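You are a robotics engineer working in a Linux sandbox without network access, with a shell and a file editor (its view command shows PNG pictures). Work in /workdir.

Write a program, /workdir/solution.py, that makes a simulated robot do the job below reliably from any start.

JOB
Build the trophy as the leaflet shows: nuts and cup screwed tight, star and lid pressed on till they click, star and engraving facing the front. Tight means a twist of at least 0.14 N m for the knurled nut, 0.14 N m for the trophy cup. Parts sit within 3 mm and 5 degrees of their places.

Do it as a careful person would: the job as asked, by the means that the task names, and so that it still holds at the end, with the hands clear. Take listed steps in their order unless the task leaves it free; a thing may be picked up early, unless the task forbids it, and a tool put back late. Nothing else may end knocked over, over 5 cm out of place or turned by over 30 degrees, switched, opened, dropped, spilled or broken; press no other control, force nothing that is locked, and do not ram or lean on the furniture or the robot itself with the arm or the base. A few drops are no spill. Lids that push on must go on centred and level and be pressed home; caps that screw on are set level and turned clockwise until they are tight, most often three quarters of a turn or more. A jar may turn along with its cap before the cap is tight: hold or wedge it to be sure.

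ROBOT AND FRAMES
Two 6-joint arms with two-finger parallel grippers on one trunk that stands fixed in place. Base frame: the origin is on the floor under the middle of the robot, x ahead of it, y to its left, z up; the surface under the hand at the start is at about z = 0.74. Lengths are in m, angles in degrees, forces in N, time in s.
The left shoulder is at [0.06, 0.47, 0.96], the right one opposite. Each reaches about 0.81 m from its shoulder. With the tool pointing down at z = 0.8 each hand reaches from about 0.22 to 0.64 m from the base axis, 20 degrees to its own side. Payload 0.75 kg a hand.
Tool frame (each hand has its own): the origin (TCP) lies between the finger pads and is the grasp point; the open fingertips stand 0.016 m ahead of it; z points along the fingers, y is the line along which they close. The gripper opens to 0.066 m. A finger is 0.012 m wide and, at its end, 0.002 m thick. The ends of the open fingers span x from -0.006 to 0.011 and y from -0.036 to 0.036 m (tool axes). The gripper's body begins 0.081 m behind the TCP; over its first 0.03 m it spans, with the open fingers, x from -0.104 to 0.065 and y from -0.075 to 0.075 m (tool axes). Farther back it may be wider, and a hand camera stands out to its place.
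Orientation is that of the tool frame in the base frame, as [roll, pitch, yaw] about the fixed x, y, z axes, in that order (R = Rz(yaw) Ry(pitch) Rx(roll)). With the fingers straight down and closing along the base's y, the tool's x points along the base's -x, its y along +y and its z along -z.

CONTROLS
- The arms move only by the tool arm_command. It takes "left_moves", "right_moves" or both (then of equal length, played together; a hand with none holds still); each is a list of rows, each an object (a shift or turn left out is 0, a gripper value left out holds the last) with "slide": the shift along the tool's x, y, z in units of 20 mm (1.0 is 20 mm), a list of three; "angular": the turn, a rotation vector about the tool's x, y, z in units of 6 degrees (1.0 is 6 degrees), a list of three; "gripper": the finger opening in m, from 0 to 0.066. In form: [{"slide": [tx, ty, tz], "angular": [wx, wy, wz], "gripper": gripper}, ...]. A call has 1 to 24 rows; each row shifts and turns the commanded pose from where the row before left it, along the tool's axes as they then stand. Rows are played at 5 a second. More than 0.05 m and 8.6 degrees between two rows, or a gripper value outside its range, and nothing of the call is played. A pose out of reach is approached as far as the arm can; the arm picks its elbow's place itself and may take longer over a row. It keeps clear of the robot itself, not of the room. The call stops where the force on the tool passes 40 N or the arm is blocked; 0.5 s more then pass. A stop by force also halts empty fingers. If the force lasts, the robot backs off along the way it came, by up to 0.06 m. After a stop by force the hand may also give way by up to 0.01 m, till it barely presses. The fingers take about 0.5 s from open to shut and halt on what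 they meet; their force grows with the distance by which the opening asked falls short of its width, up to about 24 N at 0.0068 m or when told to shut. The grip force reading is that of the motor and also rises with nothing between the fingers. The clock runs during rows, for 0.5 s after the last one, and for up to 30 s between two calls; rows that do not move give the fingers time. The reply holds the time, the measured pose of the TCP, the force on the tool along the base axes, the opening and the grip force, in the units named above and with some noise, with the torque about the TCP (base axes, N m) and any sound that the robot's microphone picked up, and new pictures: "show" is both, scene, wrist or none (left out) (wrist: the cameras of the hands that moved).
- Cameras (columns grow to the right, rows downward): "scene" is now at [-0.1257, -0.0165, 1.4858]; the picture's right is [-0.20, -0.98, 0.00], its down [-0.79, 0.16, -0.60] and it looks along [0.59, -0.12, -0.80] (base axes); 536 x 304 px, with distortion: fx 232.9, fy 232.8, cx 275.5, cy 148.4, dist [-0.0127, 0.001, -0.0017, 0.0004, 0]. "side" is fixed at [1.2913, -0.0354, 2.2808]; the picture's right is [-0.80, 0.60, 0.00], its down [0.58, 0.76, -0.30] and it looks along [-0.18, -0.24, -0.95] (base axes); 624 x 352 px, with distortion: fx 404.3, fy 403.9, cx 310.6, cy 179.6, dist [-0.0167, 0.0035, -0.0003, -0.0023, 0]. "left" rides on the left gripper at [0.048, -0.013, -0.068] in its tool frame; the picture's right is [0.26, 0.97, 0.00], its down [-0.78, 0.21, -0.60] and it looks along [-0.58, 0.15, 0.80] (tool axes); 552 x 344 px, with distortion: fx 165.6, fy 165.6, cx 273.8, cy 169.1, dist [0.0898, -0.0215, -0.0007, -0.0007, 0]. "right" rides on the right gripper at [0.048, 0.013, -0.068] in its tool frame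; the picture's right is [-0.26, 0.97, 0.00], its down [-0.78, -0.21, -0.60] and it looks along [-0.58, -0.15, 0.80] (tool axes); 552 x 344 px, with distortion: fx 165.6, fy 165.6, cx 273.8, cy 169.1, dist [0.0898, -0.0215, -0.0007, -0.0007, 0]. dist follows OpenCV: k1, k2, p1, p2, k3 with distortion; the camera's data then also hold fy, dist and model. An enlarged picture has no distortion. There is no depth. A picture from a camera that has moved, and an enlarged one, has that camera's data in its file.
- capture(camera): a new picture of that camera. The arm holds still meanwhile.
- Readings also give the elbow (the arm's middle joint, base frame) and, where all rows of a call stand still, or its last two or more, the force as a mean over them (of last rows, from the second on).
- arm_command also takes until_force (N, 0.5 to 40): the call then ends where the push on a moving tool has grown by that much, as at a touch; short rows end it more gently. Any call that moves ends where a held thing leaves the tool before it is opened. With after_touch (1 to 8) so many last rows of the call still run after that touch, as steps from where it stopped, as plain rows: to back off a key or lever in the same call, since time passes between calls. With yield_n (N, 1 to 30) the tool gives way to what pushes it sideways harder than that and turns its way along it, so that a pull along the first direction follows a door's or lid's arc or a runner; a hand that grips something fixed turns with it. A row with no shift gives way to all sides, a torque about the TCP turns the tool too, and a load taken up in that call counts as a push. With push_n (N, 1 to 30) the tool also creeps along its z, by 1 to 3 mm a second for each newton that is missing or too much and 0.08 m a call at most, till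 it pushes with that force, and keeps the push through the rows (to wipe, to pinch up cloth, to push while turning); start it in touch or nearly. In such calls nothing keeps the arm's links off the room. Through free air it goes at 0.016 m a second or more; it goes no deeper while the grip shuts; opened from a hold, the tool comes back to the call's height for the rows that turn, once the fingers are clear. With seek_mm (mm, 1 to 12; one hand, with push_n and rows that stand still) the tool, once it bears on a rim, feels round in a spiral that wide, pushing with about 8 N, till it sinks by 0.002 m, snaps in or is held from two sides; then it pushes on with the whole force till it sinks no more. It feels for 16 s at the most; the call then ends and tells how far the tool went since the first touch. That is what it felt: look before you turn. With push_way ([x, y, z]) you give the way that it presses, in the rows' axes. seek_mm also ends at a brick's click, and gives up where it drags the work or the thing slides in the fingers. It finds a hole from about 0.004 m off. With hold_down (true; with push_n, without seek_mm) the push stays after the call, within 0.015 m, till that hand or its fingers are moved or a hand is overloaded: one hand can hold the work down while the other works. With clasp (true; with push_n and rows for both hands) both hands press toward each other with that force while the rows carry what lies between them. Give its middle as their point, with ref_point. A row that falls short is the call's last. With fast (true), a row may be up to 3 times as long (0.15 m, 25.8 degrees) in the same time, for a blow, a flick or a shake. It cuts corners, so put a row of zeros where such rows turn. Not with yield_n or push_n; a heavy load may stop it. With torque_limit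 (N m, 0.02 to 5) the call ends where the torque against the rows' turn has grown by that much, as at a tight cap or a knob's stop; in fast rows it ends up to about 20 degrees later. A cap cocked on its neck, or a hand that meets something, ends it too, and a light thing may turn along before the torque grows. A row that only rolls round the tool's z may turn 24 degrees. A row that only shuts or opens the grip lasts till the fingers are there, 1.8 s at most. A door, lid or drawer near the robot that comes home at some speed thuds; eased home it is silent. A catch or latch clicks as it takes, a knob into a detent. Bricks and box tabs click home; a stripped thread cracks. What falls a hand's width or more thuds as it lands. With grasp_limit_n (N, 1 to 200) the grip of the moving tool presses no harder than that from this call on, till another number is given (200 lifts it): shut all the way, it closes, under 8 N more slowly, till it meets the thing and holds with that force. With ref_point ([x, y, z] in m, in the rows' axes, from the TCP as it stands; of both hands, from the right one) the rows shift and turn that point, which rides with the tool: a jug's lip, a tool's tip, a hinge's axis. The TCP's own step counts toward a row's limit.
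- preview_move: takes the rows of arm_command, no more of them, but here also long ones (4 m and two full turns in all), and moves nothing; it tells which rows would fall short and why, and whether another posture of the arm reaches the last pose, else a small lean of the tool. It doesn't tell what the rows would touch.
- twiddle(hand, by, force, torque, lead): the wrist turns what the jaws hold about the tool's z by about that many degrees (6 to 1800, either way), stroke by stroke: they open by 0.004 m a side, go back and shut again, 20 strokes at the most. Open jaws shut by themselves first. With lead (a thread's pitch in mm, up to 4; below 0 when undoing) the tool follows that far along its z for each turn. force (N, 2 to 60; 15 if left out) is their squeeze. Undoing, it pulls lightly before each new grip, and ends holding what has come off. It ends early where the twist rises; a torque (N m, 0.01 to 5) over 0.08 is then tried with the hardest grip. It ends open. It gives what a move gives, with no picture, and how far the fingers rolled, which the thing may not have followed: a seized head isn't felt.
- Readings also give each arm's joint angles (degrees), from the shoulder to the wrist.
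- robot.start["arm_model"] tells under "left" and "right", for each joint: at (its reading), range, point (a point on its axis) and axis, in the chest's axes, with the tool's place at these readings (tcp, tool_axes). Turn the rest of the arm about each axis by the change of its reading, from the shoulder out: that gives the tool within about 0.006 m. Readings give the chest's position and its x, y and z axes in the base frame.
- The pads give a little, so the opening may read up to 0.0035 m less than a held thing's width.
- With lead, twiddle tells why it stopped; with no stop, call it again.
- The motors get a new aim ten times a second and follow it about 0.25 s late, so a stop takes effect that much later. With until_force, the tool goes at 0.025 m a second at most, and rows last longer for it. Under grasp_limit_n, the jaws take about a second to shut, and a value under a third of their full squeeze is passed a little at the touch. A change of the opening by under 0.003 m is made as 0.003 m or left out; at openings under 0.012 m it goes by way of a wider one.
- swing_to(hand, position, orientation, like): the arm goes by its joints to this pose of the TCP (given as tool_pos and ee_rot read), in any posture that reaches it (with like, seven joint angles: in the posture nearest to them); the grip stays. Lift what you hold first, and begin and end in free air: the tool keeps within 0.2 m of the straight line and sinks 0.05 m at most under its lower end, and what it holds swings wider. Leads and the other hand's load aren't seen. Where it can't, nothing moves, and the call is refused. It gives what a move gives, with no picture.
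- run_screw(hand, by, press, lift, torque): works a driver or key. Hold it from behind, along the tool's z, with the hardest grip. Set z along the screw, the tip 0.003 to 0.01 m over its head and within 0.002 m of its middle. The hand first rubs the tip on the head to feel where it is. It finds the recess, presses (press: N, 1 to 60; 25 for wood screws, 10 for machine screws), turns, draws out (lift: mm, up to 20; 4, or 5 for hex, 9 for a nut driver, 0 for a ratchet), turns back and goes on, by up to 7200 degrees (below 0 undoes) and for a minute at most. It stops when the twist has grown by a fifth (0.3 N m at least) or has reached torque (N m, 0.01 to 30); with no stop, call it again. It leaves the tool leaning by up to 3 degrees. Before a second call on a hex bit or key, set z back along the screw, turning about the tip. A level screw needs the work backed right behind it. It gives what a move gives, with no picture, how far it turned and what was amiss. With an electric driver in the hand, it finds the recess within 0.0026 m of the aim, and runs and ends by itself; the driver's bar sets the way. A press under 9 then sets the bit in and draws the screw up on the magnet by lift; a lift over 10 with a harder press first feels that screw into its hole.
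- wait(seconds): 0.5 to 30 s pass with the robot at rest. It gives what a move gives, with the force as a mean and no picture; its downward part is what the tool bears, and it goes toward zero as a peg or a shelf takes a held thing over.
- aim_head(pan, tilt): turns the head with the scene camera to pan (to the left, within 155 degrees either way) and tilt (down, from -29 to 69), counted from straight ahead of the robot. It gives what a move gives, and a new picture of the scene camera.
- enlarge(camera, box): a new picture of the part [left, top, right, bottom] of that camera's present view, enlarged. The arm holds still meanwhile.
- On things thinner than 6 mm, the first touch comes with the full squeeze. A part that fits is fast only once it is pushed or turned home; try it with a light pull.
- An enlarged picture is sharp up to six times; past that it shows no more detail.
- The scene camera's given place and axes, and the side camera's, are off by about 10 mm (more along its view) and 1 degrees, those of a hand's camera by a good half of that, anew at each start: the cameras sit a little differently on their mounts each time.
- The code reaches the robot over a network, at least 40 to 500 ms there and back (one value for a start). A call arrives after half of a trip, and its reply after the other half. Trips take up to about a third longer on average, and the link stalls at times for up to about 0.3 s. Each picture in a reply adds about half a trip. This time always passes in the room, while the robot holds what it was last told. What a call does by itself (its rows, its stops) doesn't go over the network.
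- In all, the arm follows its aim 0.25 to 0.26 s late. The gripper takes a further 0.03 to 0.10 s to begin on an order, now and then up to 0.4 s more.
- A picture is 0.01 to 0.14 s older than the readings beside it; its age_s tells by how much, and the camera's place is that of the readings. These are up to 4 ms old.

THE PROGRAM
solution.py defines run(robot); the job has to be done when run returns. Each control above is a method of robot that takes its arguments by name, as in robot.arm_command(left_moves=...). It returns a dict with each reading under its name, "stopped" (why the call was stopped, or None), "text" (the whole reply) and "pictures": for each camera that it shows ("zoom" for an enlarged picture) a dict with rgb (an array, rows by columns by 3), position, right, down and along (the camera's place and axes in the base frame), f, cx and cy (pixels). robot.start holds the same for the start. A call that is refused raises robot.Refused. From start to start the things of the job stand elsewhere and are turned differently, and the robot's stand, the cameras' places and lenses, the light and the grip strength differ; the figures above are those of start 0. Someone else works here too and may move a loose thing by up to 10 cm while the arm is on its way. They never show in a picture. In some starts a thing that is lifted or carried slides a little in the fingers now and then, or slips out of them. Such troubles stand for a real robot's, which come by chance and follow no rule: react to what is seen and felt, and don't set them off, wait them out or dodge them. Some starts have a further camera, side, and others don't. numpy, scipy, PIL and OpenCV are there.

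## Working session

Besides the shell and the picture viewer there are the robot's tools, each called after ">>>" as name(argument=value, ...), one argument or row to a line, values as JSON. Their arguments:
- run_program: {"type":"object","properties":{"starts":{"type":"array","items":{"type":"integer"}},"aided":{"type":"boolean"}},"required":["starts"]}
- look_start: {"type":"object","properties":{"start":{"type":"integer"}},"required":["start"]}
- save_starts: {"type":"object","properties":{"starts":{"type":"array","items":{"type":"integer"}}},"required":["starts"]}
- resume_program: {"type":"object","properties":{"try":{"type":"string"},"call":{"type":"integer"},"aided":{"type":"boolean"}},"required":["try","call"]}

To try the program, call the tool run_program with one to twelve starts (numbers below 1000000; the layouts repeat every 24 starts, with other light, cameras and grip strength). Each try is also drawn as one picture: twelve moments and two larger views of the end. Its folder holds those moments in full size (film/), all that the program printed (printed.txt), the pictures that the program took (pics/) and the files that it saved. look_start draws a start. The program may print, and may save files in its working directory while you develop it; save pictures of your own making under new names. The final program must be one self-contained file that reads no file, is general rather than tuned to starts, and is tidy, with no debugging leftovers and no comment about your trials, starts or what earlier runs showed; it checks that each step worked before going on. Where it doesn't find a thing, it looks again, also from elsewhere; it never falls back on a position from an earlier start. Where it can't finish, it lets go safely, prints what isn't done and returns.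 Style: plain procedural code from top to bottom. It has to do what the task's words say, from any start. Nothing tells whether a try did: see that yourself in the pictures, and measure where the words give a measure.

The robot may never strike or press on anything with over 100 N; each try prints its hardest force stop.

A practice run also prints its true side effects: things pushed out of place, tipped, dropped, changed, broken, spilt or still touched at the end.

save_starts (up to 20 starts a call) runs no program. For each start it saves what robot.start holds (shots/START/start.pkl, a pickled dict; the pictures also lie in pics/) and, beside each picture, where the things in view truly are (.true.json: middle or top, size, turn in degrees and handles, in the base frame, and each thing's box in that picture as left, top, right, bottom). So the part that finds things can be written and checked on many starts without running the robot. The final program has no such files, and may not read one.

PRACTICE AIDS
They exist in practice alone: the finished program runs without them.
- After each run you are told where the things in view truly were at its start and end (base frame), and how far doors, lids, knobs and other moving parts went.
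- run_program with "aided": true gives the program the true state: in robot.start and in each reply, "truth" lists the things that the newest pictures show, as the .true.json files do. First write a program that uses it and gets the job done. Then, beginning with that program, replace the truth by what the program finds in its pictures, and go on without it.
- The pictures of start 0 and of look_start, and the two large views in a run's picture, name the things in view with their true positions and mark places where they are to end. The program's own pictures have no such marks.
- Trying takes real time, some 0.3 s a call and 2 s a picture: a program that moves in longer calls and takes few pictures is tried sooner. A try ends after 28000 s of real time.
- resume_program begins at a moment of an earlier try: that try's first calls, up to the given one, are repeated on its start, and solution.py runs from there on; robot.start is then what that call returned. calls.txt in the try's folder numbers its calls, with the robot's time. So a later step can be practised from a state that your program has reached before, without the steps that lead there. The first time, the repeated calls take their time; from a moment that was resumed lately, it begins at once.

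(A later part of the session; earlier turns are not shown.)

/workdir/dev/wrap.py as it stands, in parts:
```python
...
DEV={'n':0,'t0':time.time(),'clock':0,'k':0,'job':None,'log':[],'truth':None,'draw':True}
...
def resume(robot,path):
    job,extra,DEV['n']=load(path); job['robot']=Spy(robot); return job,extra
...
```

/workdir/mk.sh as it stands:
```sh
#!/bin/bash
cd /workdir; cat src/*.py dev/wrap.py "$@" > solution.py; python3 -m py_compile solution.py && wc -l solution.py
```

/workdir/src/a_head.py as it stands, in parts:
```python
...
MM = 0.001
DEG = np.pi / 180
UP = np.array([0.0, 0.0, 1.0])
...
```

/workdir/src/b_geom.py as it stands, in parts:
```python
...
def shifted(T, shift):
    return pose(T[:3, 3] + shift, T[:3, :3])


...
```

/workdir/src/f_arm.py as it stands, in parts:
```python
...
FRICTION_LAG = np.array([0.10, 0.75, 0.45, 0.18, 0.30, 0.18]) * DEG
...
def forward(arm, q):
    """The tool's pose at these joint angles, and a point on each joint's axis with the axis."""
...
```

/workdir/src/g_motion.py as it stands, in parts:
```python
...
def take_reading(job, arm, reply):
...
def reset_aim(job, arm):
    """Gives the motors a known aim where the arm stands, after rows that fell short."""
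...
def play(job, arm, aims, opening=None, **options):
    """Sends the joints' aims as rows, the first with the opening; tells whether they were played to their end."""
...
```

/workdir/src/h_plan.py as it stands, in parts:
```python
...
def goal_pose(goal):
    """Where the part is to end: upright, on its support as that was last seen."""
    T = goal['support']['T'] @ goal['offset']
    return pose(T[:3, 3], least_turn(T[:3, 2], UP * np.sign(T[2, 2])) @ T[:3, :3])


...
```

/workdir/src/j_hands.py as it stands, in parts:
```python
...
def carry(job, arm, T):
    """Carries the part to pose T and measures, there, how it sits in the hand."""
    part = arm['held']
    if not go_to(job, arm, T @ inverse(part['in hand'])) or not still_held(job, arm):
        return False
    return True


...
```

```bash
cd /workdir && cut -c1-200 runs/016_start2/printed.txt | head -75
```

```text
  56   114    19   travel calls 2 t17 left True left [ 1.7  4.3 -0.  -0.1  0.   1.2]
      daim [-0.16  0.14 -0.38  0.62  0.71  0.  ] dq [-0.26  0.25 -0.02 -0.1   0.62  0.47] miss [ 0.09 -0.11 -0.37  0.35  0.09 -0.6 ] lag [-0.17  0.82 -0.8   0.87  0.31 -0.17]
      daim [ 0.29 -1.61 -0.43  0.35  0.   -0.13] dq [ 0.02 -0.02 -0.21  1.    0.15 -0.63] miss [ 0.07 -0.09 -0.16 -0.65 -0.05  0.02] lag [ 0.11 -0.77 -1.02  0.22  0.16  0.32]
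      daim [ 0.09 -0.21 -0.16 -1.36  0.    0.  ] dq [ 0.19 -0.04 -0.21 -0.83 -0.1   0.21] miss [-0.12 -0.05  0.06  0.18  0.05 -0.18] lag [ 0.   -0.93 -0.97 -0.32  0.27  0.12]
      daim [-0.29  0.    0.    0.71  0.    0.  ] dq [-0.12 -0.03 -0.74 -0.59  0.37  0.33] miss [-0.   -0.02  0.79  0.77 -0.32 -0.51] lag [-0.17 -0.9  -0.23  0.99 -0.1  -0.21]
  61   122    28 0 [-2.2  0.9 -4.3] [-0.4 -0.1 -0.8] [ 0.9  0.8 -0.6] [ 1.4 -1.3  3.6] [ 1.  -2.7  4.7] [0.08 0.88 0.45 0.36 0.3  0.18]
      daim [ 0.88 -0.15  2.3   3.36 -2.11 -3.38] dq [ 0.68  0.01  1.48  3.   -1.67 -2.79] miss [ 0.11 -0.12  0.78  0.32 -0.18 -1.16] lag [ 0.12 -1.05  0.72  1.31 -0.47 -0.84]
      daim [ 0.11 -0.23  0.78  0.32 -0.18 -1.  ] dq [ 0.16  0.01  1.58  0.81 -0.58 -1.35] miss [-0.05 -0.13 -0.8  -0.48  0.39  0.19] lag [ 0.07 -1.29 -0.08  0.83 -0.08 -0.48]
      daim [-0.33 -0.24 -1.7  -1.2   0.99  0.  ] dq [ 0.01 -0.1  -0.87 -1.04  0.37 -0.13] miss [-0.05 -0.03  0.07  0.56  0.03  0.32] lag [-0.26 -1.43 -0.91  0.67  0.55 -0.36]
      daim [-0.07  0.    0.9   0.72  0.    0.55] dq [-0.12 -0.    0.18  1.13  0.19 -0.21] miss [ 0.06 -0.02 -0.11 -0.57 -0.17  0.52] lag [-0.22 -1.42 -0.19  0.25  0.35  0.4 ]
  66   129    39 0 [ 0.7 -2.8  3.3] [-1.8  2.1 -6. ] [ 0.   0.5 -0.9] [-0.1 -0.   0.3] [-1.1  0.5 -0. ] [0.14 0.88 0.36 0.05 0.31 0.36]
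      daim [-1.11 -0.37  0.87 -0.66  0.81  0.  ] dq [-1.01  0.03 -0.1  -1.81  0.9   1.38] miss [-0.03 -0.29  0.68  1.14 -0.37 -1.2 ] lag [-0.25 -1.72  0.49  1.28  0.18 -0.94]
      daim [ 0.   -0.29  0.68  1.11 -1.   -0.58] dq [-0.05 -0.24  1.34  2.25 -0.92 -1.87] miss [ 0.02 -0.04 -0.66 -1.11  0.55  0.67] lag [-0.19 -1.76 -0.17  0.14  0.1   0.34]
      daim [ 0.    0.   -1.37 -1.11  0.73  0.77] dq [-0.05 -0.06 -0.69 -1.26  0.41  1.11] miss [ 0.07  0.02  0.04  0.15  0.13 -0.45] lag [-0.15 -1.7  -0.85  0.29  0.41  0.01]
      daim [ 0.25  0.    0.    0.    0.13 -0.55] dq [-0.01 -0.03 -0.26 -0.15  0.27 -0.56] miss [ 0.08  0.05  0.3   0.3  -0.14  0.12] lag [ 0.11 -1.67 -0.58  0.45  0.27  0.01]
  71   137    49 0 [ 0.9  0.3 -0.6] [-1.4 -0.2 -3.1] [-0.8 -1.   0. ] [-0.  -1.2  2. ] [ 0.5 -1.6  3.7] [0.19 0.88 0.34 0.05 0.16 0.05]
      daim [ 0.7   2.25 -2.02 -2.38  1.09  4.88] dq [ 0.45 -0.11 -1.49 -2.01  1.04  4.39] miss [ 0.21  0.79 -0.15 -0.18  0.02  0.35] lag [ 0.34  0.79 -1.    0.12  0.29  0.47]
      daim [ 0.21  0.79 -0.15 -0.18  0.    0.35] dq [ 0.13  0.76 -0.44 -0.64  0.29  0.79] miss [ 0.08  0.03  0.29  0.46 -0.26 -0.44] lag [ 0.43  0.81 -0.71  0.58  0.01  0.03]
      daim [ 0.08  0.    0.97  0.57 -0.29 -0.55] dq [ 0.14  0.15 -0.01  0.31  0.02 -0.45] miss [-0.06 -0.12  0.3   0.15 -0.28  0.02] lag [ 0.36  0.67  0.27  0.84 -0.3  -0.06]
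      daim [-0.46 -2.52  0.37  0.   -0.33  0.  ] dq [-0.05 -0.08  0.13 -0.28 -0.46  0.81] miss [-0.01 -0.04  0.17  0.43  0.17 -0.8 ] lag [-0.05 -1.77  0.51  1.12 -0.17 -0.88]
  76   145    59 0 [-1.1 -2.7  8.2] [-0.2 -0.6  1.5] [1.2 0.6 0.5] [-0.1 -0.7 -0.3] [-0.7 -1.1  0.6] [0.2  1.29 0.61 0.13 0.23 0.05]
      daim [ 0.65  2.76  0.27  1.4  -1.26 -2.91] dq [ 0.45  0.46  0.43  1.62 -1.26 -3.24] miss [-0.15 -0.14 -0.27  0.08  0.04 -0.5 ] lag [ 0.21  0.67  0.24  0.92 -0.13 -0.56]
      daim [-0.4  -2.59 -1.49  0.    0.   -0.5 ] dq [-0.27 -0.03 -1.08 -0.28  0.08 -0.11] miss [ 0.13 -0.11  0.81  0.36 -0.04 -0.39] lag [ 0.08 -1.88 -0.17  1.19 -0.21 -0.95]
      daim [ 0.25 -0.11  1.22  0.08  0.   -0.39] dq [ 0.08 -0.39  1.07  0.7  -0.31 -1.25] miss [ 0.05  0.28 -0.26 -0.34  0.27  0.86] lag [ 0.25 -1.6  -0.02  0.58  0.1  -0.09]
      daim [ 0.05  2.83 -0.53 -0.6   0.51  0.97] dq [ 0.01  0.64 -0.35 -0.87  0.58  1.39] miss [ 0.03 -0.36  0.09  0.53 -0.31 -0.52] lag [ 0.29  0.6  -0.2   0.85  0.03 -0.51]
  81   152    70 0 [ 0.3  2.4 -3.5] [ 0.5 -3.5  3.4] [-0.7 -1.   1.9] [-0.7  1.5 -4.2] [-0.2  1.4 -4.7] [0.09 1.1  0.14 0.05 0.09 0.05]
      daim [-0.78 -2.91  0.   -2.08  0.86  2.59] dq [-0.57 -0.2  -0.01 -1.56  0.84  1.79] miss [-0.06 -0.68  0.06 -0.4  -0.06  0.72] lag [ 0.06 -2.28  0.04  0.44 -0.04  0.22]
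      daim [-0.06 -0.68  0.   -0.4   0.    0.72] dq [-0.03 -0.83 -0.08 -0.92  0.13  1.53] miss [-0.03  0.15  0.14  0.52 -0.19 -0.81] lag [ 0.03 -2.13  0.12  0.96 -0.16 -0.59]
      daim [ 0.    3.02  0.08  0.63 -0.24 -0.92] dq [ 0.    0.22  0.19  1.11 -0.29 -1.45] miss [-0.03 -0.07 -0.05 -0.59  0.1   0.64] lag [ 0.03  0.68  0.02  0.48 -0.11 -0.06]
      daim [ 0.   -2.87  0.   -0.7   0.28  0.75] dq [ 0.   -0.26  0.29 -0.25 -0.08  0.11] miss [-0.03  0.19 -0.34 -0.34  0.18  0.53] lag [ 0.03 -1.94 -0.27  0.04  0.24  0.57]
  86   160    82 0 [ 0.3  1.4 -6.4] [0.4 0.4 1.7] [ 0.6 -0.2  0. ] [-0.1  0.4  0.5] [-0.3  0.3  1.7] [0.12 1.31 0.14 0.22 0.18 0.32]
      daim [-0.49  3.53 -1.55  0.66  2.54  0.67] dq [-0.36  1.55 -1.9  -0.04  2.37  1.36] miss [-0.12 -0.49  0.27  0.35  0.16 -0.7 ] lag [-0.09  0.19  0.02  0.84  0.4  -0.13]
      daim [-0.12 -2.62  0.54  0.38  0.16 -1.34] dq [-0.07 -0.08 -0.01  0.41  0.39 -0.99] miss [-0.05 -0.41  0.28 -0.06 -0.23  0.28] lag [-0.13 -2.35  0.58  0.81  0.18 -0.48]
      daim [-0.05 -0.41  0.35  0.   -0.59  0.64] dq [-0.02 -0.7   0.83  0.8  -0.46 -0.53] miss [-0.03  0.29 -0.55 -0.85  0.23  0.82] lag [-0.16 -2.07  0.1   0.01  0.05  0.68]
      daim [ 0.    2.83 -0.82 -0.72  0.41  0.82] dq [-0.04  0.34 -0.09 -0.68  0.27  0.86] miss [ 0.01 -0.05 -0.46 -0.18 -0.04 -0.05] lag [-0.12  0.43 -0.63 -0.03  0.19  0.64]
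  91   168    93 0 [ 0.6  0.6 -4.6] [ 0.9  0.7 -2.5] [-0.   0.3  1.2] [-1.   1.7 -3.1] [-1.3  1.5 -3.5] [0.12 1.25 0.36 0.36 0.09 0.36]
      daim [ 1.45 -2.89 -1.   -3.89 -2.33  1.74] dq [ 1.3  -0.99 -0.31 -3.78 -2.26  1.78] miss [-0.02  0.55 -0.62  0.08  0.09 -0.23] lag [ 0.05 -1.52 -1.25  0.04  0.1   0.41]
      daim [ 0.    2.49 -0.62  0.    0.   -0.95] dq [ 0.02  0.12 -0.64  0.11  0.04 -1.39] miss [-0.04  0.42  0.02 -0.03  0.05  1.17] lag [ 0.04  0.85 -1.23 -0.06  0.06  0.85]
      daim [-0.24  0.42  0.    0.    0.    1.11] dq [ 0.    0.79 -0.72 -0.84 -0.12  2.06] miss [-0.04 -0.37  0.74  0.82  0.17 -0.89] lag [-0.2   0.48 -0.51  0.78  0.18 -0.1 ]
      daim [-0.06 -2.74  0.75  0.8   0.27 -1.  ] dq [-0.41 -0.   -0.15  0.56  0.73 -0.44] miss [ 0.37 -0.37  0.89  0.26 -0.56 -0.45] lag [ 0.15 -2.26  0.38  1.02 -0.27 -0.66]
  96   178   108 3 [-0.8  1.3  1.9] [ 0.8 -0.7  4.9] [ 0.6 -1.9 -1.1] [-1.2 -3.6  1.4] [-0.9 -3.7  2.8] [0.03 1.42 0.81 0.36 0.09 0.28]
      daim [ 0.77 -1.15  3.28  5.16 -2.41 -4.95] dq [ 0.59 -1.15  3.1   4.7  -2.38 -4.64] miss [ 0.09  0.27  0.09  0.33  0.25 -0.23] lag [ 0.3  -2.1   0.48  1.35 -0.21 -0.89]
      daim [ 0.09  2.85  0.09  0.33  0.43 -0.23] dq [ 0.11  0.05  1.36  2.13 -0.07 -2.13] miss [-0.03  0.22 -1.26 -1.81  0.32  1.89] lag [ 0.27  0.7  -0.78 -0.46  0.29  1.  ]
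      daim [ 0.    0.22 -2.62 -1.72  0.32  1.56] dq [ 0.03  0.31 -2.5  -2.23  0.22  1.94] miss [-0.06 -0.09  1.24  0.43  0.1  -0.05] lag [ 0.24  0.61 -0.9   0.06  0.39  0.62]
      daim [-0.17 -2.89  1.62  1.15  0.    0.  ] dq [-0.01 -0.07  0.07  0.23  0.21  1.14] miss [-0.05 -0.02  1.17  0.2  -0.12 -1.19] lag [ 0.08 -2.21  0.65  0.97  0.17 -0.52]
 101   188   122 3 [-0.8 -2.1  2.8] [-1.3  2.2 -2.5] [ 2.9 -4.1  6.2] [ 3.2 -3.4  7.1] [ 3.  -3.1  8.2] [0.11 1.41 0.81 0.36 0.25 0.28]
      daim [-1.18 -0.43  2.38  2.12  1.02 -0.78] dq [-1.1  -0.34  2.35  2.2   0.94 -0.8 ] miss [-0.05  0.05  0.14  0.07 -0.25 -0.67] lag [ 0.01 -2.16  0.62  1.05  0.13 -0.61]
      daim [-0.05  2.87  0.14  0.   -0.75 -0.67] dq [-0.07  0.5   0.1  -0.07 -0.44 -0.48] miss [ 0.02 -0.45  0.04  0.15  0.18 -0.19] lag [ 0.04  0.22  0.66  1.12 -0.18 -0.79]
      daim [ 0.   -2.82  0.    0.    0.5   0.  ] dq [ 0.19 -0.65 -0.05 -0.31  0.01  0.63] miss [-0.17  0.2   0.1   0.46  0.17 -0.82] lag [-0.15 -1.96  0.72  1.43  0.31 -1.43]
      daim [ 0.02  2.37  0.04  0.07  0.22 -0.19] dq [ 0.03  0.01  0.49  0.72  0.39 -1.04] miss [-0.2   0.19 -0.39 -0.26 -0.21  0.22] lag [-0.16  0.41  0.27  0.78  0.14 -0.57]
 106   198   135 3 [1.  0.6 1.6] [-0.9  0.  -5.2] [1.2 0.4 1.8] [1.4 3.1 0.3] [ 1.2  3.5 -0.9] [0.13 1.24 0.81 0.36 0.16 0.36]
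      daim [ 0.    0.48 -4.13 -4.82 -1.11  3.76] dq [-0.   -0.06 -3.14 -4.75 -0.89  3.47] miss [ 0.04  0.36  0.55  0.64  0.14 -0.43] lag [-0.17  0.88 -0.79  0.7  -0.04 -0.28]
      daim [ 0.    0.36  2.17  1.36  0.32 -1.15] dq [-0.05  0.34  1.85  2.06  0.15 -1.73] miss [ 0.09  0.02 -1.3  -1.42 -0.    1.3 ] lag [-0.12  0.91 -0.47 -0.    0.14  0.3 ]
      daim [ 0.31  0.   -1.62 -1.11  0.    1.11] dq [ 0.05  0.32 -1.41 -1.3  -0.08  1.13] miss [ 0.04 -0.29  0.11 -0.12  0.08  0.18] lag [ 0.14  0.59 -0.68  0.19  0.22  0.28]
      daim [ 0.04 -2.82  0.62  0.    0.    0.  ] dq [ 0.03 -0.08 -0.24 -0.48  0.25  0.64] miss [ 0.02 -0.22  0.35  0.36 -0.17 -0.46] lag [ 0.16 -2.16  0.18  0.67 -0.03 -0.36]
 111   208   150 3 [ 0.6 -3.   6.4] [-2.4  3.2 -5.5] [-0.4 -0.6 -2.4] [ 0.2 -0.3 -0.8] [ 0.9 -0.2  0.5] [0.15 1.5  0.43 0.11 0.09 0.14]
      daim [ 0.93 -0.36  1.77  2.78 -1.04 -4.38] dq [ 1.04 -0.18  1.02  1.81 -0.94 -3.42] miss [-0.19 -0.04  0.66  1.07  0.04 -1.22] lag [-0.03 -2.19  0.84  1.49  0.   -1.23]
      daim [-0.49  0.    0.66  1.    0.   -1.  ] dq [-0.28 -0.21  1.2   1.57 -0.04 -1.85] miss [ 0.09  0.17 -0.54 -0.5   0.09  0.62] lag [-0.24 -1.98  0.3   0.92  0.05 -0.38]
      daim [ 0.3   2.96 -1.39 -0.73  0.    0.91] dq [ 0.08  0.42 -0.77 -0.73 -0.21  1.06] miss [ 0.01 -0.24  0.23  0.23  0.3  -0.44] lag [-0.02  0.56 -0.32  0.92  0.26 -0.53]
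      daim [ 0.   -3.    0.85  0.34  0.22 -0.55] dq [ 0.06 -0.66  0.19  0.23  0.3  -0.2 ] miss [-0.05  0.42  0.04 -0.    0.   -0.24] lag [-0.08 -1.77  0.34  1.03  0.18 -0.88]
 116   217   164 3 [ 2.1 -0.3  1.9] [-1.5  0.4 -0.7] [-0.3 -1.3 -1.9] [ 1.  -0.4  5. ] [ 1.  -0.1  5.5] [0.11 1.17 0.33 0.05 0.09 0.17]
      daim [-0.97  3.51 -2.62 -1.31  1.69  2.18] dq [-0.66  1.38 -1.96 -0.37  1.4   1.08] miss [-0.17 -0.08 -0.14 -0.89  0.33  0.86] lag [-0.41  0.48 -0.47  0.03  0.51  0.32]
      daim [-0.17 -2.34 -0.14 -0.89  0.33  0.86] dq [-0.3  -0.06 -0.5  -1.77  0.49  1.91] miss [ 0.12 -0.02  0.36  0.87 -0.16 -1.05] lag [-0.29 -1.79 -0.11  0.9   0.35 -0.73]
      daim [ 0.52  0.    1.03  1.59 -0.34 -1.35] dq [ 0.34 -0.06  0.3   1.46 -0.33 -1.38] miss [-0.22  0.04  0.06 -0.59  0.17  0.33] lag [-0.11 -1.73  0.62  1.03  0.34 -0.69]
      daim [-0.4   0.    0.06 -0.72  0.35  0.44] dq [-0.15 -0.09  0.29 -0.13  0.11 -0.18] miss [-0.07  0.13 -0.23 -0.46  0.06  0.51] lag [-0.36 -1.65  0.39  0.44  0.58 -0.07]
 121   227   177 3 [ 1.6  0.3 -0.4] [-0.9 -1.1  0.5] [2.4 0.4 1.9] [0.5 0.6 0.8] [0.2 0.7 1.2] [0.12 1.14 0.36 0.29 0.12 0.31]
      daim [ 0.79 -1.67  4.02  3.45 -2.59 -2.45] dq [ 0.42 -1.14  3.69  3.   -2.05 -1.72] miss [ 0.17 -0.33  0.33 -0.02 -0.45 -0.21] lag [ 0.06 -2.13  0.72  1.01 -0.11 -0.9 ]
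      daim [ 0.17 -0.33  0.33  0.   -0.45 -0.21] dq [ 0.15 -0.33  0.3   0.04 -0.27 -0.45] miss [ 0.02 -0.    0.03 -0.05 -0.18  0.25] lag [ 0.08 -2.13  0.75  0.98 -0.29 -0.65]
      daim [ 0.    0.    0.    0.   -0.18  0.87] dq [ 0.02 -0.12  0.19  0.25 -0.25  0.7 ] miss [ 0.    0.12 -0.16 -0.3   0.07 -0.45] lag [ 0.06 -2.01  0.56  0.73 -0.22 -0.49]
      daim [ 0.    2.27 -0.7  -0.6   0.   -0.62] dq [ 0.01 -0.01  0.06 -0.31 -0.15 -1.04] miss [-0.01  0.13 -0.22  0.01  0.22  0.59] lag [ 0.05  0.28 -0.19  0.44 -0.08 -0.06]
 126   237   191 3 [-0.4 -0.7 -1.1] [0.2 0.2 0.5] [-0.1 -0.1  0.8] [-0.6  0.  -0.2] [-0.5 -0.4 -0.2] [0.2  1.26 0.47 0.29 0.12 0.05]
 126   237   191 end
```

```bash
cd /workdir && cat > dev/x3.py <<'E'
@guarded
def run(robot):
    job,m=resume(robot,'/workdir/runs/013_start2/state_0054_lifted.pkl'); arm=m['arm']; robot=job['robot']
    arm['band']=FRICTION_LAG.copy()
    goal=m['goal']
    carry(job,arm,shifted(goal_pose(goal)@m['turn'],60*MM*UP))
    def swing(q):
        T=forward(arm,q)[0]; like=np.insert(q*arm['signs'],2,0)/DEG
        r=robot.swing_to(hand='left',position=T[:3,3].tolist(),orientation=Rotation.from_matrix(T[:3,:3]).as_euler('xyz',degrees=True).tolist(),like=like.tolist())
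        take_reading(job,arm,r); arm['aim']=q
    A=arm['q']+np.array([0,-.7,0,.5,0,-.3])*DEG
    def show(tag):
        r=DEV['log'][-1][3]; j=np.array(r['left_joint angles'])[[0,1,3,4,5,6]]*arm['signs']
        print(tag,'%5.1f'%r['clock'],'aim',(arm['aim']-A)/DEG,'q',(arm['q']-A)/DEG,'j-q',(j-arm['q']/DEG).round(1))
    for tag,go in (('rows',lambda q:play(job,arm,[q]*3)),('swing',swing)):
        for j,vals in ((1,(0,.4,.8,1.2,.8,.4,0,-.4,-.8,-1.2,1.2,-1.2,0)),(2,(.3,.6,.9,1.2,1.5,1.2,.9,.6,.3,0,-.3,-.6,-.9,0))):
            for v in vals:
                go(A+np.eye(6)[j]*v*DEG); show(tag)
E
./mk.sh dev/x3.py
```

```text
1675 solution.py
```

>>> resume_program(
  try="013_start2",
  call=54,
)

```text
start 2: the program ran to its end; ended at 183 s after 56 calls; force stops 0; side effects: tr star is still touched; picture: runs/017_start2/film.png
truly, at the start (base frame, m): wide column foot middle [0.485, 0.141, 0.758], turned -177.0 degrees; tall column middle [0.564, -0.138, 0.787], turned -19.0 degrees; wide column foot middle [0.653, -0.117, 0.758], turned 136.0 degrees; tall column middle [0.371, 0.02, 0.775], turned 55.0 degrees; upper deck middle [0.64, 0.275, 0.799], turned -90.0 degrees; small riser middle [0.354, -0.313, 0.747], turned 4.0 degrees; short column middle [0.43, -0.186, 0.768], turned 136.0 degrees; flat collar middle [0.437, -0.425, 0.756], turned -36.0 degrees; engraved plate middle [0.545, 0.285, 0.768], turned -90.0 degrees; knurled nut middle [0.443, 0.202, 0.758], turned -22.0 degrees; knurled nut middle [0.45, -0.265, 0.758], turned -90.0 degrees; star ornament middle [0.352, 0.231, 0.749], turned -128.0 degrees; trophy cup middle [0.625, -0.238, 0.776], turned -163.0 degrees; trophy lid middle [0.645, -0.325, 0.771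], turned -90.0 degrees; trophy base middle [0.51, -0.015, 0.821], turned -90.0 degrees
truly, at the end (base frame, m): wide column foot middle [0.485, 0.141, 0.758], turned -177.0 degrees; tall column middle [0.564, -0.138, 0.787], turned -19.0 degrees; wide column foot middle [0.653, -0.117, 0.758], turned 136.0 degrees; tall column middle [0.371, 0.02, 0.775], turned 55.0 degrees; upper deck middle [0.64, 0.275, 0.799], turned -90.0 degrees; small riser middle [0.354, -0.313, 0.747], turned 4.0 degrees; short column middle [0.43, -0.186, 0.768], turned 136.0 degrees; flat collar middle [0.437, -0.425, 0.756], turned -36.0 degrees; engraved plate middle [0.545, 0.285, 0.768], turned -90.0 degrees; knurled nut middle [0.443, 0.202, 0.758], turned -22.0 degrees; knurled nut middle [0.45, -0.265, 0.758], turned -90.0 degrees; star ornament middle [0.52, -0.008, 0.857], turned 94.0 degrees; trophy cup middle [0.625, -0.238, 0.776], turned -163.0 degrees; trophy lid middle [0.645, -0.325, 0.771], turned -90.0 degrees; trophy base middle [0.51, -0.015, 0.821], turned -90.0 degrees; red job board middle [0.655, -0.015, 0.75], turned -90.0 degrees
 aim [0. 0. 0. 0. 0. 0.] q [-0.09  1.78  0.13 -0.58  0.1   0.32] j-q [-0.   0.  -0.1 -0.1  0.   0.1]
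swing 162.1 aim [ 0.  -0.4  0.   0.   0.   0. ] q [-0.1   1.78  0.1  -0.45  0.18  0.02] j-q [-0.   0.   0.  -0.  -0.   0.1]
swing 163.2 aim [ 0.  -0.8  0.   0.   0.   0. ] q [-0.07  1.73  0.16 -0.59  0.08  0.29] j-q [-0.1  0.1 -0.  -0.1  0.1  0.1]
swing 164.2 aim [ 0.  -1.2  0.   0.   0.   0. ] q [-0.06  1.7   0.11 -0.71  0.13  0.61] j-q [-0.1  0.   0.   0.   0.   0. ]
swing 165.3 aim [0.  1.2 0.  0.  0.  0. ] q [-0.04  1.7   0.21 -0.02  0.02 -0.5 ] j-q [ 0.   0.  -0.1 -0.1  0.   0.1]
swing 166.6 aim [ 0.  -1.2  0.   0.   0.   0. ] q [-0.05  1.68  0.29 -0.14 -0.01 -0.08] j-q [ 0.   0.  -0.1 -0.2  0.1  0.2]
swing 167.6 aim [0. 0. 0. 0. 0. 0.] q [-0.07  1.7   0.18 -0.43  0.08  0.13] j-q [ 0.   0.  -0.  -0.1 -0.   0.1]
swing 168.7 aim [0.  0.  0.3 0.  0.  0. ] q [-0.06  1.69  0.19 -0.26  0.07 -0.1 ] j-q [ 0.  0. -0. -0. -0.  0.]
swing 169.8 aim [0.  0.  0.6 0.  0.  0. ] q [-0.07  1.69  0.58 -0.04  0.13 -0.25] j-q [ 0.   0.  -0.  -0.1  0.   0.2]
swing 170.8 aim [0.  0.  0.9 0.  0.  0. ] q [-0.09  1.72  0.59 -0.02  0.23 -0.3 ] j-q [ 0.1  0.   0.1 -0.1 -0.1  0.1]
swing 171.9 aim [0.  0.  1.2 0.  0.  0. ] q [-0.06  1.64  1.18 -0.25  0.13 -0.23] j-q [ 0.   0.1 -0.  -0.1  0.   0.2]
swing 172.9 aim [0.  0.  1.5 0.  0.  0. ] q [-0.06  1.66  1.72 -0.08 -0.1  -0.11] j-q [ 0.   0.1 -0.1 -0.1  0.   0.1]
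swing 174.0 aim [0.  0.  1.2 0.  0.  0. ] q [-0.05  1.66  1.72 -0.24 -0.1   0.13] j-q [ 0.   0.1 -0.1 -0.  -0.1  0.2]
swing 175.1 aim [0.  0.  0.9 0.  0.  0. ] q [-0.04  1.64  1.68 -0.13 -0.1  -0.02] j-q [ 0.  -0.  -0.  -0.2 -0.1  0.2]
swing 176.2 aim [0.  0.  0.6 0.  0.  0. ] q [-0.03  1.55  1.64 -0.09 -0.17 -0.02] j-q [ 0.   0.1 -0.2 -0.2  0.   0.2]
swing 177.2 aim [0.  0.  0.3 0.  0.  0. ] q [-0.04  1.65  1.05 -0.34 -0.06  0.25] j-q [ 0.  -0.  -0.  -0.2  0.   0.2]
swing 178.3 aim [0. 0. 0. 0. 0. 0.] q [-0.03  1.6   0.71 -0.59 -0.09  0.53] j-q [ 0.   0.   0.  -0.1  0.   0.1]
swing 179.4 aim [ 0.   0.  -0.3  0.   0.   0. ] q [-0.01  1.58  0.53 -0.43 -0.14  0.07] j-q [-0.   0.1  0.  -0.2 -0.   0.2]
swing 180.5 aim [ 0.   0.  -0.6  0.   0.   0. ] q [-0.01  1.55  0.19 -0.04 -0.09 -0.14] j-q [-0.   0.1 -0.  -0.2  0.   0.2]
swing 181.5 aim [ 0.   0.  -0.9  0.   0.   0. ] q [ 0.01  1.52  0.16  0.1  -0.18 -0.26] j-q [-0.   0.1 -0.2 -0.3  0.1  0.3]
swing 182.6 aim [0. 0. 0. 0. 0. 0.] q [-0.01  1.57  0.25  0.08 -0.07 -0.55] j-q [-0.   0.1 -0.1 -0.1  0.   0.1]
 110   183   123 end
```

```bash
cd /workdir && cut -c1-160 runs/017_start2/printed.txt
```

```text
  56   114    23   travel calls 2 t20 left True left [ 0.1  4.7 -2.6  0.4  0.4  1.2]
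rows 115.7 aim [0. 0. 0. 0. 0. 0.] q [-0.02  0.67  0.07 -1.13  0.04  0.83] j-q [-0.   0.1 -0.1 -0.2  0.   0.2]
rows 117.1 aim [0.  0.4 0.  0.  0.  0. ] q [-0.04  0.69  0.01 -0.51  0.15 -0.03] j-q [ 0.   0.  -0.1  0.  -0.1  0. ]
rows 118.6 aim [0.  0.8 0.  0.  0.  0. ] q [-0.03  0.68  0.01 -1.18  0.04  0.79] j-q [ 0.   0.1 -0.1 -0.1  0.   0.1]
rows 120.0 aim [0.  1.2 0.  0.  0.  0. ] q [ 0.    0.75 -0.14 -0.72  0.    0.15] j-q [-0.  -0.  -0.  -0.1  0.   0.1]
rows 121.5 aim [0.  0.8 0.  0.  0.  0. ] q [-0.02  0.75 -0.12 -1.23  0.03  0.81] j-q [-0.  -0.  -0.  -0.1  0.   0. ]
rows 122.9 aim [0.  0.4 0.  0.  0.  0. ] q [-0.02  0.76 -0.12 -1.22  0.03  0.79] j-q [-0.  -0.  -0.  -0.1  0.   0.1]
rows 124.4 aim [0. 0. 0. 0. 0. 0.] q [-0.01  0.71 -0.06 -1.07  0.06  0.74] j-q [-0.   0.  -0.1 -0.   0.1  0.1]
rows 125.8 aim [ 0.  -0.4  0.   0.   0.   0. ] q [-0.03  0.7  -0.07 -0.93  0.14  0.43] j-q [ 0.   0.  -0.1 -0.2  0.   0.2]
rows 127.3 aim [ 0.  -0.8  0.   0.   0.   0. ] q [-0.04  0.69 -0.15 -0.71  0.2   0.27] j-q [ 0.   0.  -0.   0.  -0.1  0. ]
rows 128.8 aim [ 0.  -1.2  0.   0.   0.   0. ] q [-0.05  0.67 -0.18 -0.95  0.23  0.58] j-q [ 0.  -0.   0.  -0.  -0.1  0. ]
rows 130.2 aim [0.  1.2 0.  0.  0.  0. ] q [-0.01  0.61  0.19 -0.67 -0.14  0.4 ] j-q [-0.   0.  -0.  -0.1 -0.   0.1]
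rows 131.7 aim [ 0.  -1.2  0.   0.   0.   0. ] q [-0.02  0.58  0.21 -0.71 -0.05  0.39] j-q [-0.   0.  -0.1 -0.1 -0.   0. ]
rows 133.1 aim [0. 0. 0. 0. 0. 0.] q [-0.07  0.57  0.22 -0.15 -0.05 -0.48] j-q [-0.1  0.1 -0.1 -0.1  0.1  0.2]
rows 134.6 aim [0.  0.  0.3 0.  0.  0. ] q [-0.13  0.6   0.12 -0.85  0.21  0.32] j-q [ 0.  0.  0. -0.  0. -0.]
rows 136.1 aim [0.  0.  0.6 0.  0.  0. ] q [-0.18  0.56  0.39 -0.61  0.17  0.23] j-q [-0.   0.1 -0.1 -0.1  0.1  0.1]
rows 137.5 aim [0.  0.  0.9 0.  0.  0. ] q [-0.17  0.55  0.46 -0.52  0.06  0.18] j-q [-0.1  0.1 -0.1 -0.1  0.1  0.1]
rows 139.0 aim [0.  0.  1.2 0.  0.  0. ] q [-0.14  0.58  0.89 -0.19  0.06 -0.14] j-q [-0.1  0.1 -0.1  0.   0.1  0.1]
rows 140.4 aim [0.  0.  1.5 0.  0.  0. ] q [-0.2   0.59  0.94 -0.99  0.18  0.44] j-q [-0.   0.   0.   0.  -0.1  0.1]
rows 141.9 aim [0.  0.  1.2 0.  0.  0. ] q [-0.18  0.55  1.06 -0.72  0.1   0.3 ] j-q [-0.   0.1 -0.1 -0.1  0.   0.2]
rows 143.4 aim [0.  0.  0.9 0.  0.  0. ] q [-0.15  0.59  0.96 -0.46  0.12  0.1 ] j-q [ 0.   0.  -0.  -0.1  0.   0.1]
rows 144.9 aim [0.  0.  0.6 0.  0.  0. ] q [-0.14  0.59  0.9  -0.7   0.12  0.38] j-q [ 0.  -0.1  0.  -0.1 -0.1  0.1]
rows 146.3 aim [0.  0.  0.3 0.  0.  0. ] q [-0.15  0.57  0.48 -0.66  0.11  0.27] j-q [ 0.  -0.  -0.  -0.1 -0.1  0.2]
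rows 147.8 aim [0. 0. 0. 0. 0. 0.] q [-0.15  0.53  0.35 -0.49  0.13 -0.02] j-q [ 0.  -0.  -0.  -0.1  0.   0.1]
rows 149.2 aim [ 0.   0.  -0.3  0.   0.   0. ] q [-0.14  0.51 -0.04 -0.93  0.11  0.54] j-q [ 0.   0.  -0.  -0.1 -0.1  0.1]
rows 150.7 aim [ 0.   0.  -0.6  0.   0.   0. ] q [-0.12  0.48 -0.62 -0.84  0.02  0.42] j-q [-0.   0.1 -0.  -0.1  0.   0.1]
rows 152.2 aim [ 0.   0.  -0.9  0.   0.   0. ] q [-0.13  0.51 -1.22 -0.99  0.1   0.75] j-q [ 0.   0.   0.1  0.1  0.  -0. ]
rows 153.6 aim [0. 0. 0. 0. 0. 0.] q [-0.1   0.5  -0.54 -0.75  0.08  0.3 ] j-q [-0.   0.  -0.1 -0.  -0.   0.1]
swing 154.7 aim [0. 0. 0. 0. 0. 0.] q [-0.11  0.53 -0.06 -0.41  0.11  0.02] j-q [-0.  -0.  -0.1 -0.1 -0.1  0.2]
swing 155.7 aim [0.  0.4 0.  0.  0.  0. ] q [-0.1   0.96  0.01 -0.05  0.05 -0.21] j-q [-0.   0.1 -0.1 -0.1  0.1  0.1]
swing 156.8 aim [0.  0.8 0.  0.  0.  0. ] q [-0.09  1.26  0.17 -0.39 -0.    0.06] j-q [-0.   0.1 -0.1 -0.2  0.   0.3]
swing 157.8 aim [0.  1.2 0.  0.  0.  0. ] q [-0.11  1.72  0.06 -0.23  0.15 -0.13] j-q [-0.   0.  -0.  -0.2 -0.1  0.2]
swing 158.9 aim [0.  0.8 0.  0.  0.  0. ] q [-0.11  1.87 -0.02 -0.68  0.21  0.32] j-q [-0.  -0.   0.1 -0.  -0.1  0.1]
swing 159.9 aim [0.  0.4 0.  0.  0.  0. ] q [-0.07  1.79  0.1  -0.25  0.07 -0.11] j-q [-0.1  0.  -0.1 -0.   0.1  0. ]
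swing 161.0 aim [0. 0. 0. 0. 0. 0.] q [-0.09  1.78  0.13 -0.58  0.1   0.32] j-q [-0.   0.  -0.1 -0.1  0.   0.1]
swing 162.1 aim [ 0.  -0.4  0.   0.   0.   0. ] q [-0.1   1.78  0.1  -0.45  0.18  0.02] j-q [-0.   0.   0.  -0.  -0.   0.1]
swing 163.2 aim [ 0.  -0.8  0.   0.   0.   0. ] q [-0.07  1.73  0.16 -0.59  0.08  0.29] j-q [-0.1  0.1 -0.  -0.1  0.1  0.1]
swing 164.2 aim [ 0.  -1.2  0.   0.   0.   0. ] q [-0.06  1.7   0.11 -0.71  0.13  0.61] j-q [-0.1  0.   0.   0.   0.   0. ]
swing 165.3 aim [0.  1.2 0.  0.  0.  0. ] q [-0.04  1.7   0.21 -0.02  0.02 -0.5 ] j-q [ 0.   0.  -0.1 -0.1  0.   0.1]
swing 166.6 aim [ 0.  -1.2  0.   0.   0.   0. ] q [-0.05  1.68  0.29 -0.14 -0.01 -0.08] j-q [ 0.   0.  -0.1 -0.2  0.1  0.2]
swing 167.6 aim [0. 0. 0. 0. 0. 0.] q [-0.07  1.7   0.18 -0.43  0.08  0.13] j-q [ 0.   0.  -0.  -0.1 -0.   0.1]
swing 168.7 aim [0.  0.  0.3 0.  0.  0. ] q [-0.06  1.69  0.19 -0.26  0.07 -0.1 ] j-q [ 0.  0. -0. -0. -0.  0.]
swing 169.8 aim [0.  0.  0.6 0.  0.  0. ] q [-0.07  1.69  0.58 -0.04  0.13 -0.25] j-q [ 0.   0.  -0.  -0.1  0.   0.2]
swing 170.8 aim [0.  0.  0.9 0.  0.  0. ] q [-0.09  1.72  0.59 -0.02  0.23 -0.3 ] j-q [ 0.1  0.   0.1 -0.1 -0.1  0.1]
swing 171.9 aim [0.  0.  1.2 0.  0.  0. ] q [-0.06  1.64  1.18 -0.25  0.13 -0.23] j-q [ 0.   0.1 -0.  -0.1  0.   0.2]
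swing 172.9 aim [0.  0.  1.5 0.  0.  0. ] q [-0.06  1.66  1.72 -0.08 -0.1  -0.11] j-q [ 0.   0.1 -0.1 -0.1  0.   0.1]
swing 174.0 aim [0.  0.  1.2 0.  0.  0. ] q [-0.05  1.66  1.72 -0.24 -0.1   0.13] j-q [ 0.   0.1 -0.1 -0.  -0.1  0.2]
swing 175.1 aim [0.  0.  0.9 0.  0.  0. ] q [-0.04  1.64  1.68 -0.13 -0.1  -0.02] j-q [ 0.  -0.  -0.  -0.2 -0.1  0.2]
swing 176.2 aim [0.  0.  0.6 0.  0.  0. ] q [-0.03  1.55  1.64 -0.09 -0.17 -0.02] j-q [ 0.   0.1 -0.2 -0.2  0.   0.2]
swing 177.2 aim [0.  0.  0.3 0.  0.  0. ] q [-0.04  1.65  1.05 -0.34 -0.06  0.25] j-q [ 0.  -0.  -0.  -0.2  0.   0.2]
swing 178.3 aim [0. 0. 0. 0. 0. 0.] q [-0.03  1.6   0.71 -0.59 -0.09  0.53] j-q [ 0.   0.   0.  -0.1  0.   0.1]
swing 179.4 aim [ 0.   0.  -0.3  0.   0.   0. ] q [-0.01  1.58  0.53 -0.43 -0.14  0.07] j-q [-0.   0.1  0.  -0.2 -0.   0.2]
swing 180.5 aim [ 0.   0.  -0.6  0.   0.   0. ] q [-0.01  1.55  0.19 -0.04 -0.09 -0.14] j-q [-0.   0.1 -0.  -0.2  0.   0.2]
swing 181.5 aim [ 0.   0.  -0.9  0.   0.   0. ] q [ 0.01  1.52  0.16  0.1  -0.18 -0.26] j-q [-0.   0.1 -0.2 -0.3  0.1  0.3]
swing 182.6 aim [0. 0. 0. 0. 0. 0.] q [-0.01  1.57  0.25  0.08 -0.07 -0.55] j-q [-0.   0.1 -0.1 -0.1  0.   0.1]
 110   183   123 end
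```

```bash
cd /workdir && cat > dev/x3.py <<'E'
@guarded
def run(robot):
    job,m=resume(robot,'/workdir/runs/013_start2/state_0054_lifted.pkl'); arm=m['arm']; robot=job['robot']
    arm['band']=FRICTION_LAG.copy(); arm['bias']=np.array([0,-1.,0,0,0,0])*DEG; reset_aim(job,arm)
    goal=m['goal']
    carry(job,arm,shifted(goal_pose(goal)@m['turn'],50*MM*UP))
    A=arm['q']+np.array([0,-1.5,0,.5,0,-.3])*DEG; print(A/DEG)
    def show(tag):
        print(tag,'aim',(arm['aim']-A)/DEG,'q',(arm['q']-A)/DEG)
    play(job,arm,[A]*3); show('a')
    for k in range(4): take_reading(job,arm,robot.wait(seconds=1)); show('wait')
    for k in range(3): play(job,arm,[A]*3); show('still')
    for j,step,n in ((3,.1,12),(3,-.3,8),(4,.15,8),(5,1,5),(0,.05,8)):
        for k in range(n): play(job,arm,[arm['aim']+np.eye(6)[j]*step*DEG]*2); show('j%d'%j)
E
./mk.sh dev/x3.py
```

```text
1671 solution.py
```

>>> resume_program(
  try="013_start2",
  call=54,
)

```text
start 2: the program ran to its end; ended at 181 s after 52 calls; force stops 0; side effects: tr star is still touched; picture: runs/018_start2/film.png
truly, at the start (base frame, m): wide column foot middle [0.485, 0.141, 0.758], turned -177.0 degrees; tall column middle [0.564, -0.138, 0.787], turned -19.0 degrees; wide column foot middle [0.653, -0.117, 0.758], turned 136.0 degrees; tall column middle [0.371, 0.02, 0.775], turned 55.0 degrees; upper deck middle [0.64, 0.275, 0.799], turned -90.0 degrees; small riser middle [0.354, -0.313, 0.747], turned 4.0 degrees; short column middle [0.43, -0.186, 0.768], turned 136.0 degrees; flat collar middle [0.437, -0.425, 0.756], turned -36.0 degrees; engraved plate middle [0.545, 0.285, 0.768], turned -90.0 degrees; knurled nut middle [0.443, 0.202, 0.758], turned -22.0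 degrees; knurled nut middle [0.45, -0.265, 0.758], turned -90.0 degrees; star ornament middle [0.352, 0.231, 0.749], turned -128.0 degrees; trophy cup middle [0.625, -0.238, 0.776], turned -163.0 degrees; trophy lid middle [0.645, -0.325, 0.771], turned -90.0 degrees; trophy base middle [0.51, -0.015, 0.821], turned -90.0 degrees
truly, at the end (base frame, m): wide column foot middle [0.485, 0.141, 0.758], turned -177.0 degrees; tall column middle [0.564, -0.138, 0.787], turned -19.0 degrees; wide column foot middle [0.653, -0.117, 0.758], turned 136.0 degrees; tall column middle [0.371, 0.02, 0.775], turned 55.0 degrees; upper deck middle [0.64, 0.275, 0.799], turned -90.0 degrees; small riser middle [0.354, -0.313, 0.747], turned 4.0 degrees; short column middle [0.43, -0.186, 0.768], turned 136.0 degrees; flat collar middle [0.437, -0.425, 0.756], turned -36.0 degrees; engraved plate middle [0.545, 0.285, 0.768], turned -90.0 degrees; knurled nut middle [0.443, 0.202, 0.758], turned -22.0 degrees; knurled nut middle [0.45, -0.265, 0.758], turned -90.0 degrees; star ornament middle [0.525, -0.005, 0.856], turned 93.0 degrees; trophy cup middle [0.625, -0.238, 0.776], turned -163.0 degrees; trophy lid middle [0.645, -0.325, 0.771], turned -90.0 degrees; trophy base middle [0.51, -0.015, 0.821], turned -90.0 degrees; red job board middle [0.655, -0.015, 0.75], turned -90.0 degrees
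0.94 -0.04 -0.1 ]
j3 aim [0.  0.  0.  1.1 0.  0. ] q [ 0.01  1.33  0.49  0.95 -0.11  0.06]
j3 aim [0.  0.  0.  1.2 0.  0. ] q [-0.02  1.37  0.35  0.78  0.02  0.18]
j3 aim [0.  0.  0.  0.9 0.  0. ] q [-0.02  1.37  0.35  0.8  -0.01  0.07]
j3 aim [0.  0.  0.  0.6 0.  0. ] q [-0.    1.34  0.41  0.89 -0.13 -0.01]
j3 aim [0.  0.  0.  0.3 0.  0. ] q [-0.02  1.44  0.17  0.12 -0.05  0.02]
j3 aim [ 0.  0.  0. -0.  0.  0.] q [ 0.    1.4   0.3   0.34 -0.16 -0.5 ]
j3 aim [ 0.   0.   0.  -0.3  0.   0. ] q [-0.01  1.38  0.35 -0.68 -0.18  0.42]
j3 aim [ 0.   0.   0.  -0.6  0.   0. ] q [-0.02  1.41  0.34 -0.44 -0.14 -0.14]
j3 aim [ 0.   0.   0.  -0.9  0.   0. ] q [-0.01  1.45  0.28 -1.   -0.26 -0.15]
j3 aim [ 0.   0.   0.  -1.2  0.   0. ] q [ 0.    1.45  0.24 -1.2  -0.29  0.03]
j4 aim [ 0.    0.    0.   -1.2   0.15  0.  ] q [-0.    1.4   0.32 -1.38 -0.14  0.08]
j4 aim [ 0.   0.   0.  -1.2  0.3  0. ] q [ 0.    1.42  0.27 -1.43 -0.14  0.15]
j4 aim [ 0.    0.    0.   -1.2   0.45  0.  ] q [-0.01  1.34  0.39 -1.54  0.29 -0.  ]
j4 aim [ 0.   0.   0.  -1.2  0.6  0. ] q [-0.01  1.36  0.34 -1.62  0.4   0.08]
j4 aim [ 0.    0.    0.   -1.2   0.75  0.  ] q [ 0.    1.35  0.35 -1.61  0.39  0.07]
j4 aim [ 0.   0.   0.  -1.2  0.9  0. ] q [ 0.01  1.35  0.39 -1.57  0.38  0.07]
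j4 aim [ 0.    0.    0.   -1.2   1.05  0.  ] q [ 0.05  1.38  0.35 -1.51  0.96 -0.03]
j4 aim [ 0.   0.   0.  -1.2  1.2  0. ] q [ 0.05  1.37  0.37 -1.34  0.97 -0.2 ]
j5 aim [ 0.   0.   0.  -1.2  1.2  1. ] q [ 0.03  1.42  0.26 -1.75  1.08  0.91]
j5 aim [ 0.   0.   0.  -1.2  1.2  2. ] q [-0.02  1.48  0.2  -1.22  1.14  1.36]
j5 aim [ 0.   0.   0.  -1.2  1.2  3. ] q [ 0.02  1.41  0.26 -1.84  1.11  3.22]
j5 aim [ 0.   0.   0.  -1.2  1.2  4. ] q [ 0.02  1.42  0.24 -1.39  1.13  3.77]
j5 aim [ 0.   0.   0.  -1.2  1.2  5. ] q [ 0.02  1.44  0.19 -1.73  1.11  5.15]
j0 aim [ 0.05  0.    0.   -1.2   1.2   5.  ] q [-0.    1.48  0.03 -2.06  1.25  5.53]
j0 aim [ 0.1  0.   0.  -1.2  1.2  5. ] q [ 0.03  1.48  0.03 -2.07  1.24  5.61]
j0 aim [ 0.15  0.    0.   -1.2   1.2   5.  ] q [ 0.08  1.45  0.06 -2.05  1.2   5.61]
j0 aim [ 0.2  0.   0.  -1.2  1.2  5. ] q [ 0.19  1.4   0.22 -1.72  1.08  5.29]
j0 aim [ 0.25  0.    0.   -1.2   1.2   5.  ] q [ 0.21  1.39  0.22 -1.88  1.06  5.49]
j0 aim [ 0.3  0.   0.  -1.2  1.2  5. ] q [ 0.22  1.38  0.29 -1.82  1.04  5.41]
j0 aim [ 0.35  0.    0.   -1.2   1.2   5.  ] q [ 0.28  1.46  0.16 -1.89  1.09  5.49]
j0 aim [ 0.4  0.   0.  -1.2  1.2  5. ] q [ 0.44  1.37  0.29 -1.79  0.93  5.41]
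 106   180   107 end
```

```bash
cd /workdir && cut -c1-160 runs/018_start2/printed.txt | head -38
```

```text
  57   115    20   travel calls 2 t17 left True left [ 1.2  2.  -1.4 -0.6  0.1  0.6]
[ -58.03   49.64   70.06   78.61   37.67 -106.13]
a aim [0. 0. 0. 0. 0. 0.] q [-0.01  1.47  0.18 -0.47 -0.05  0.17]
wait aim [0. 0. 0. 0. 0. 0.] q [-0.04  1.49  0.19 -0.48  0.07  0.14]
wait aim [0. 0. 0. 0. 0. 0.] q [-0.02  1.45  0.32 -0.33 -0.05  0.04]
wait aim [0. 0. 0. 0. 0. 0.] q [-0.03  1.45  0.32 -0.38  0.05  0.07]
wait aim [0. 0. 0. 0. 0. 0.] q [-0.02  1.42  0.33 -0.56  0.02  0.21]
still aim [0. 0. 0. 0. 0. 0.] q [ 0.01  1.37  0.45 -0.44 -0.1   0.16]
still aim [0. 0. 0. 0. 0. 0.] q [ 0.    1.37  0.47 -0.42 -0.1   0.12]
still aim [0. 0. 0. 0. 0. 0.] q [-0.02  1.41  0.37 -0.54  0.03  0.23]
j3 aim [0.  0.  0.  0.1 0.  0. ] q [ 0.    1.36  0.47 -0.43 -0.1   0.14]
j3 aim [0.  0.  0.  0.2 0.  0. ] q [-0.    1.37  0.49 -0.24 -0.07 -0.03]
j3 aim [0.  0.  0.  0.3 0.  0. ] q [ 0.02  1.38  0.42 -0.03 -0.05  0.19]
j3 aim [0.  0.  0.  0.4 0.  0. ] q [ 0.02  1.39  0.42 -0.02 -0.05  0.17]
j3 aim [0.  0.  0.  0.5 0.  0. ] q [ 0.01  1.42  0.39 -0.05  0.03  0.08]
j3 aim [0.  0.  0.  0.6 0.  0. ] q [-0.01  1.43  0.28  0.26  0.06  0.33]
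j3 aim [0.  0.  0.  0.7 0.  0. ] q [ 0.01  1.39  0.37  0.41 -0.09  0.09]
j3 aim [0.  0.  0.  0.8 0.  0. ] q [-0.01  1.41  0.36  0.4  -0.   -0.02]
j3 aim [0.  0.  0.  0.9 0.  0. ] q [ 0.01  1.37  0.42  0.48 -0.12 -0.09]
j3 aim [0. 0. 0. 1. 0. 0.] q [-0.    1.35  0.48  0.94 -0.04 -0.1 ]
j3 aim [0.  0.  0.  1.1 0.  0. ] q [ 0.01  1.33  0.49  0.95 -0.11  0.06]
j3 aim [0.  0.  0.  1.2 0.  0. ] q [-0.02  1.37  0.35  0.78  0.02  0.18]
j3 aim [0.  0.  0.  0.9 0.  0. ] q [-0.02  1.37  0.35  0.8  -0.01  0.07]
j3 aim [0.  0.  0.  0.6 0.  0. ] q [-0.    1.34  0.41  0.89 -0.13 -0.01]
j3 aim [0.  0.  0.  0.3 0.  0. ] q [-0.02  1.44  0.17  0.12 -0.05  0.02]
j3 aim [ 0.  0.  0. -0.  0.  0.] q [ 0.    1.4   0.3   0.34 -0.16 -0.5 ]
j3 aim [ 0.   0.   0.  -0.3  0.   0. ] q [-0.01  1.38  0.35 -0.68 -0.18  0.42]
j3 aim [ 0.   0.   0.  -0.6  0.   0. ] q [-0.02  1.41  0.34 -0.44 -0.14 -0.14]
j3 aim [ 0.   0.   0.  -0.9  0.   0. ] q [-0.01  1.45  0.28 -1.   -0.26 -0.15]
j3 aim [ 0.   0.   0.  -1.2  0.   0. ] q [ 0.    1.45  0.24 -1.2  -0.29  0.03]
j4 aim [ 0.    0.    0.   -1.2   0.15  0.  ] q [-0.    1.4   0.32 -1.38 -0.14  0.08]
j4 aim [ 0.   0.   0.  -1.2  0.3  0. ] q [ 0.    1.42  0.27 -1.43 -0.14  0.15]
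j4 aim [ 0.    0.    0.   -1.2   0.45  0.  ] q [-0.01  1.34  0.39 -1.54  0.29 -0.  ]
j4 aim [ 0.   0.   0.  -1.2  0.6  0. ] q [-0.01  1.36  0.34 -1.62  0.4   0.08]
j4 aim [ 0.    0.    0.   -1.2   0.75  0.  ] q [ 0.    1.35  0.35 -1.61  0.39  0.07]
j4 aim [ 0.   0.   0.  -1.2  0.9  0. ] q [ 0.01  1.35  0.39 -1.57  0.38  0.07]
j4 aim [ 0.    0.    0.   -1.2   1.05  0.  ] q [ 0.05  1.38  0.35 -1.51  0.96 -0.03]
j4 aim [ 0.   0.   0.  -1.2  1.2  0. ] q [ 0.05  1.37  0.37 -1.34  0.97 -0.2 ]
```

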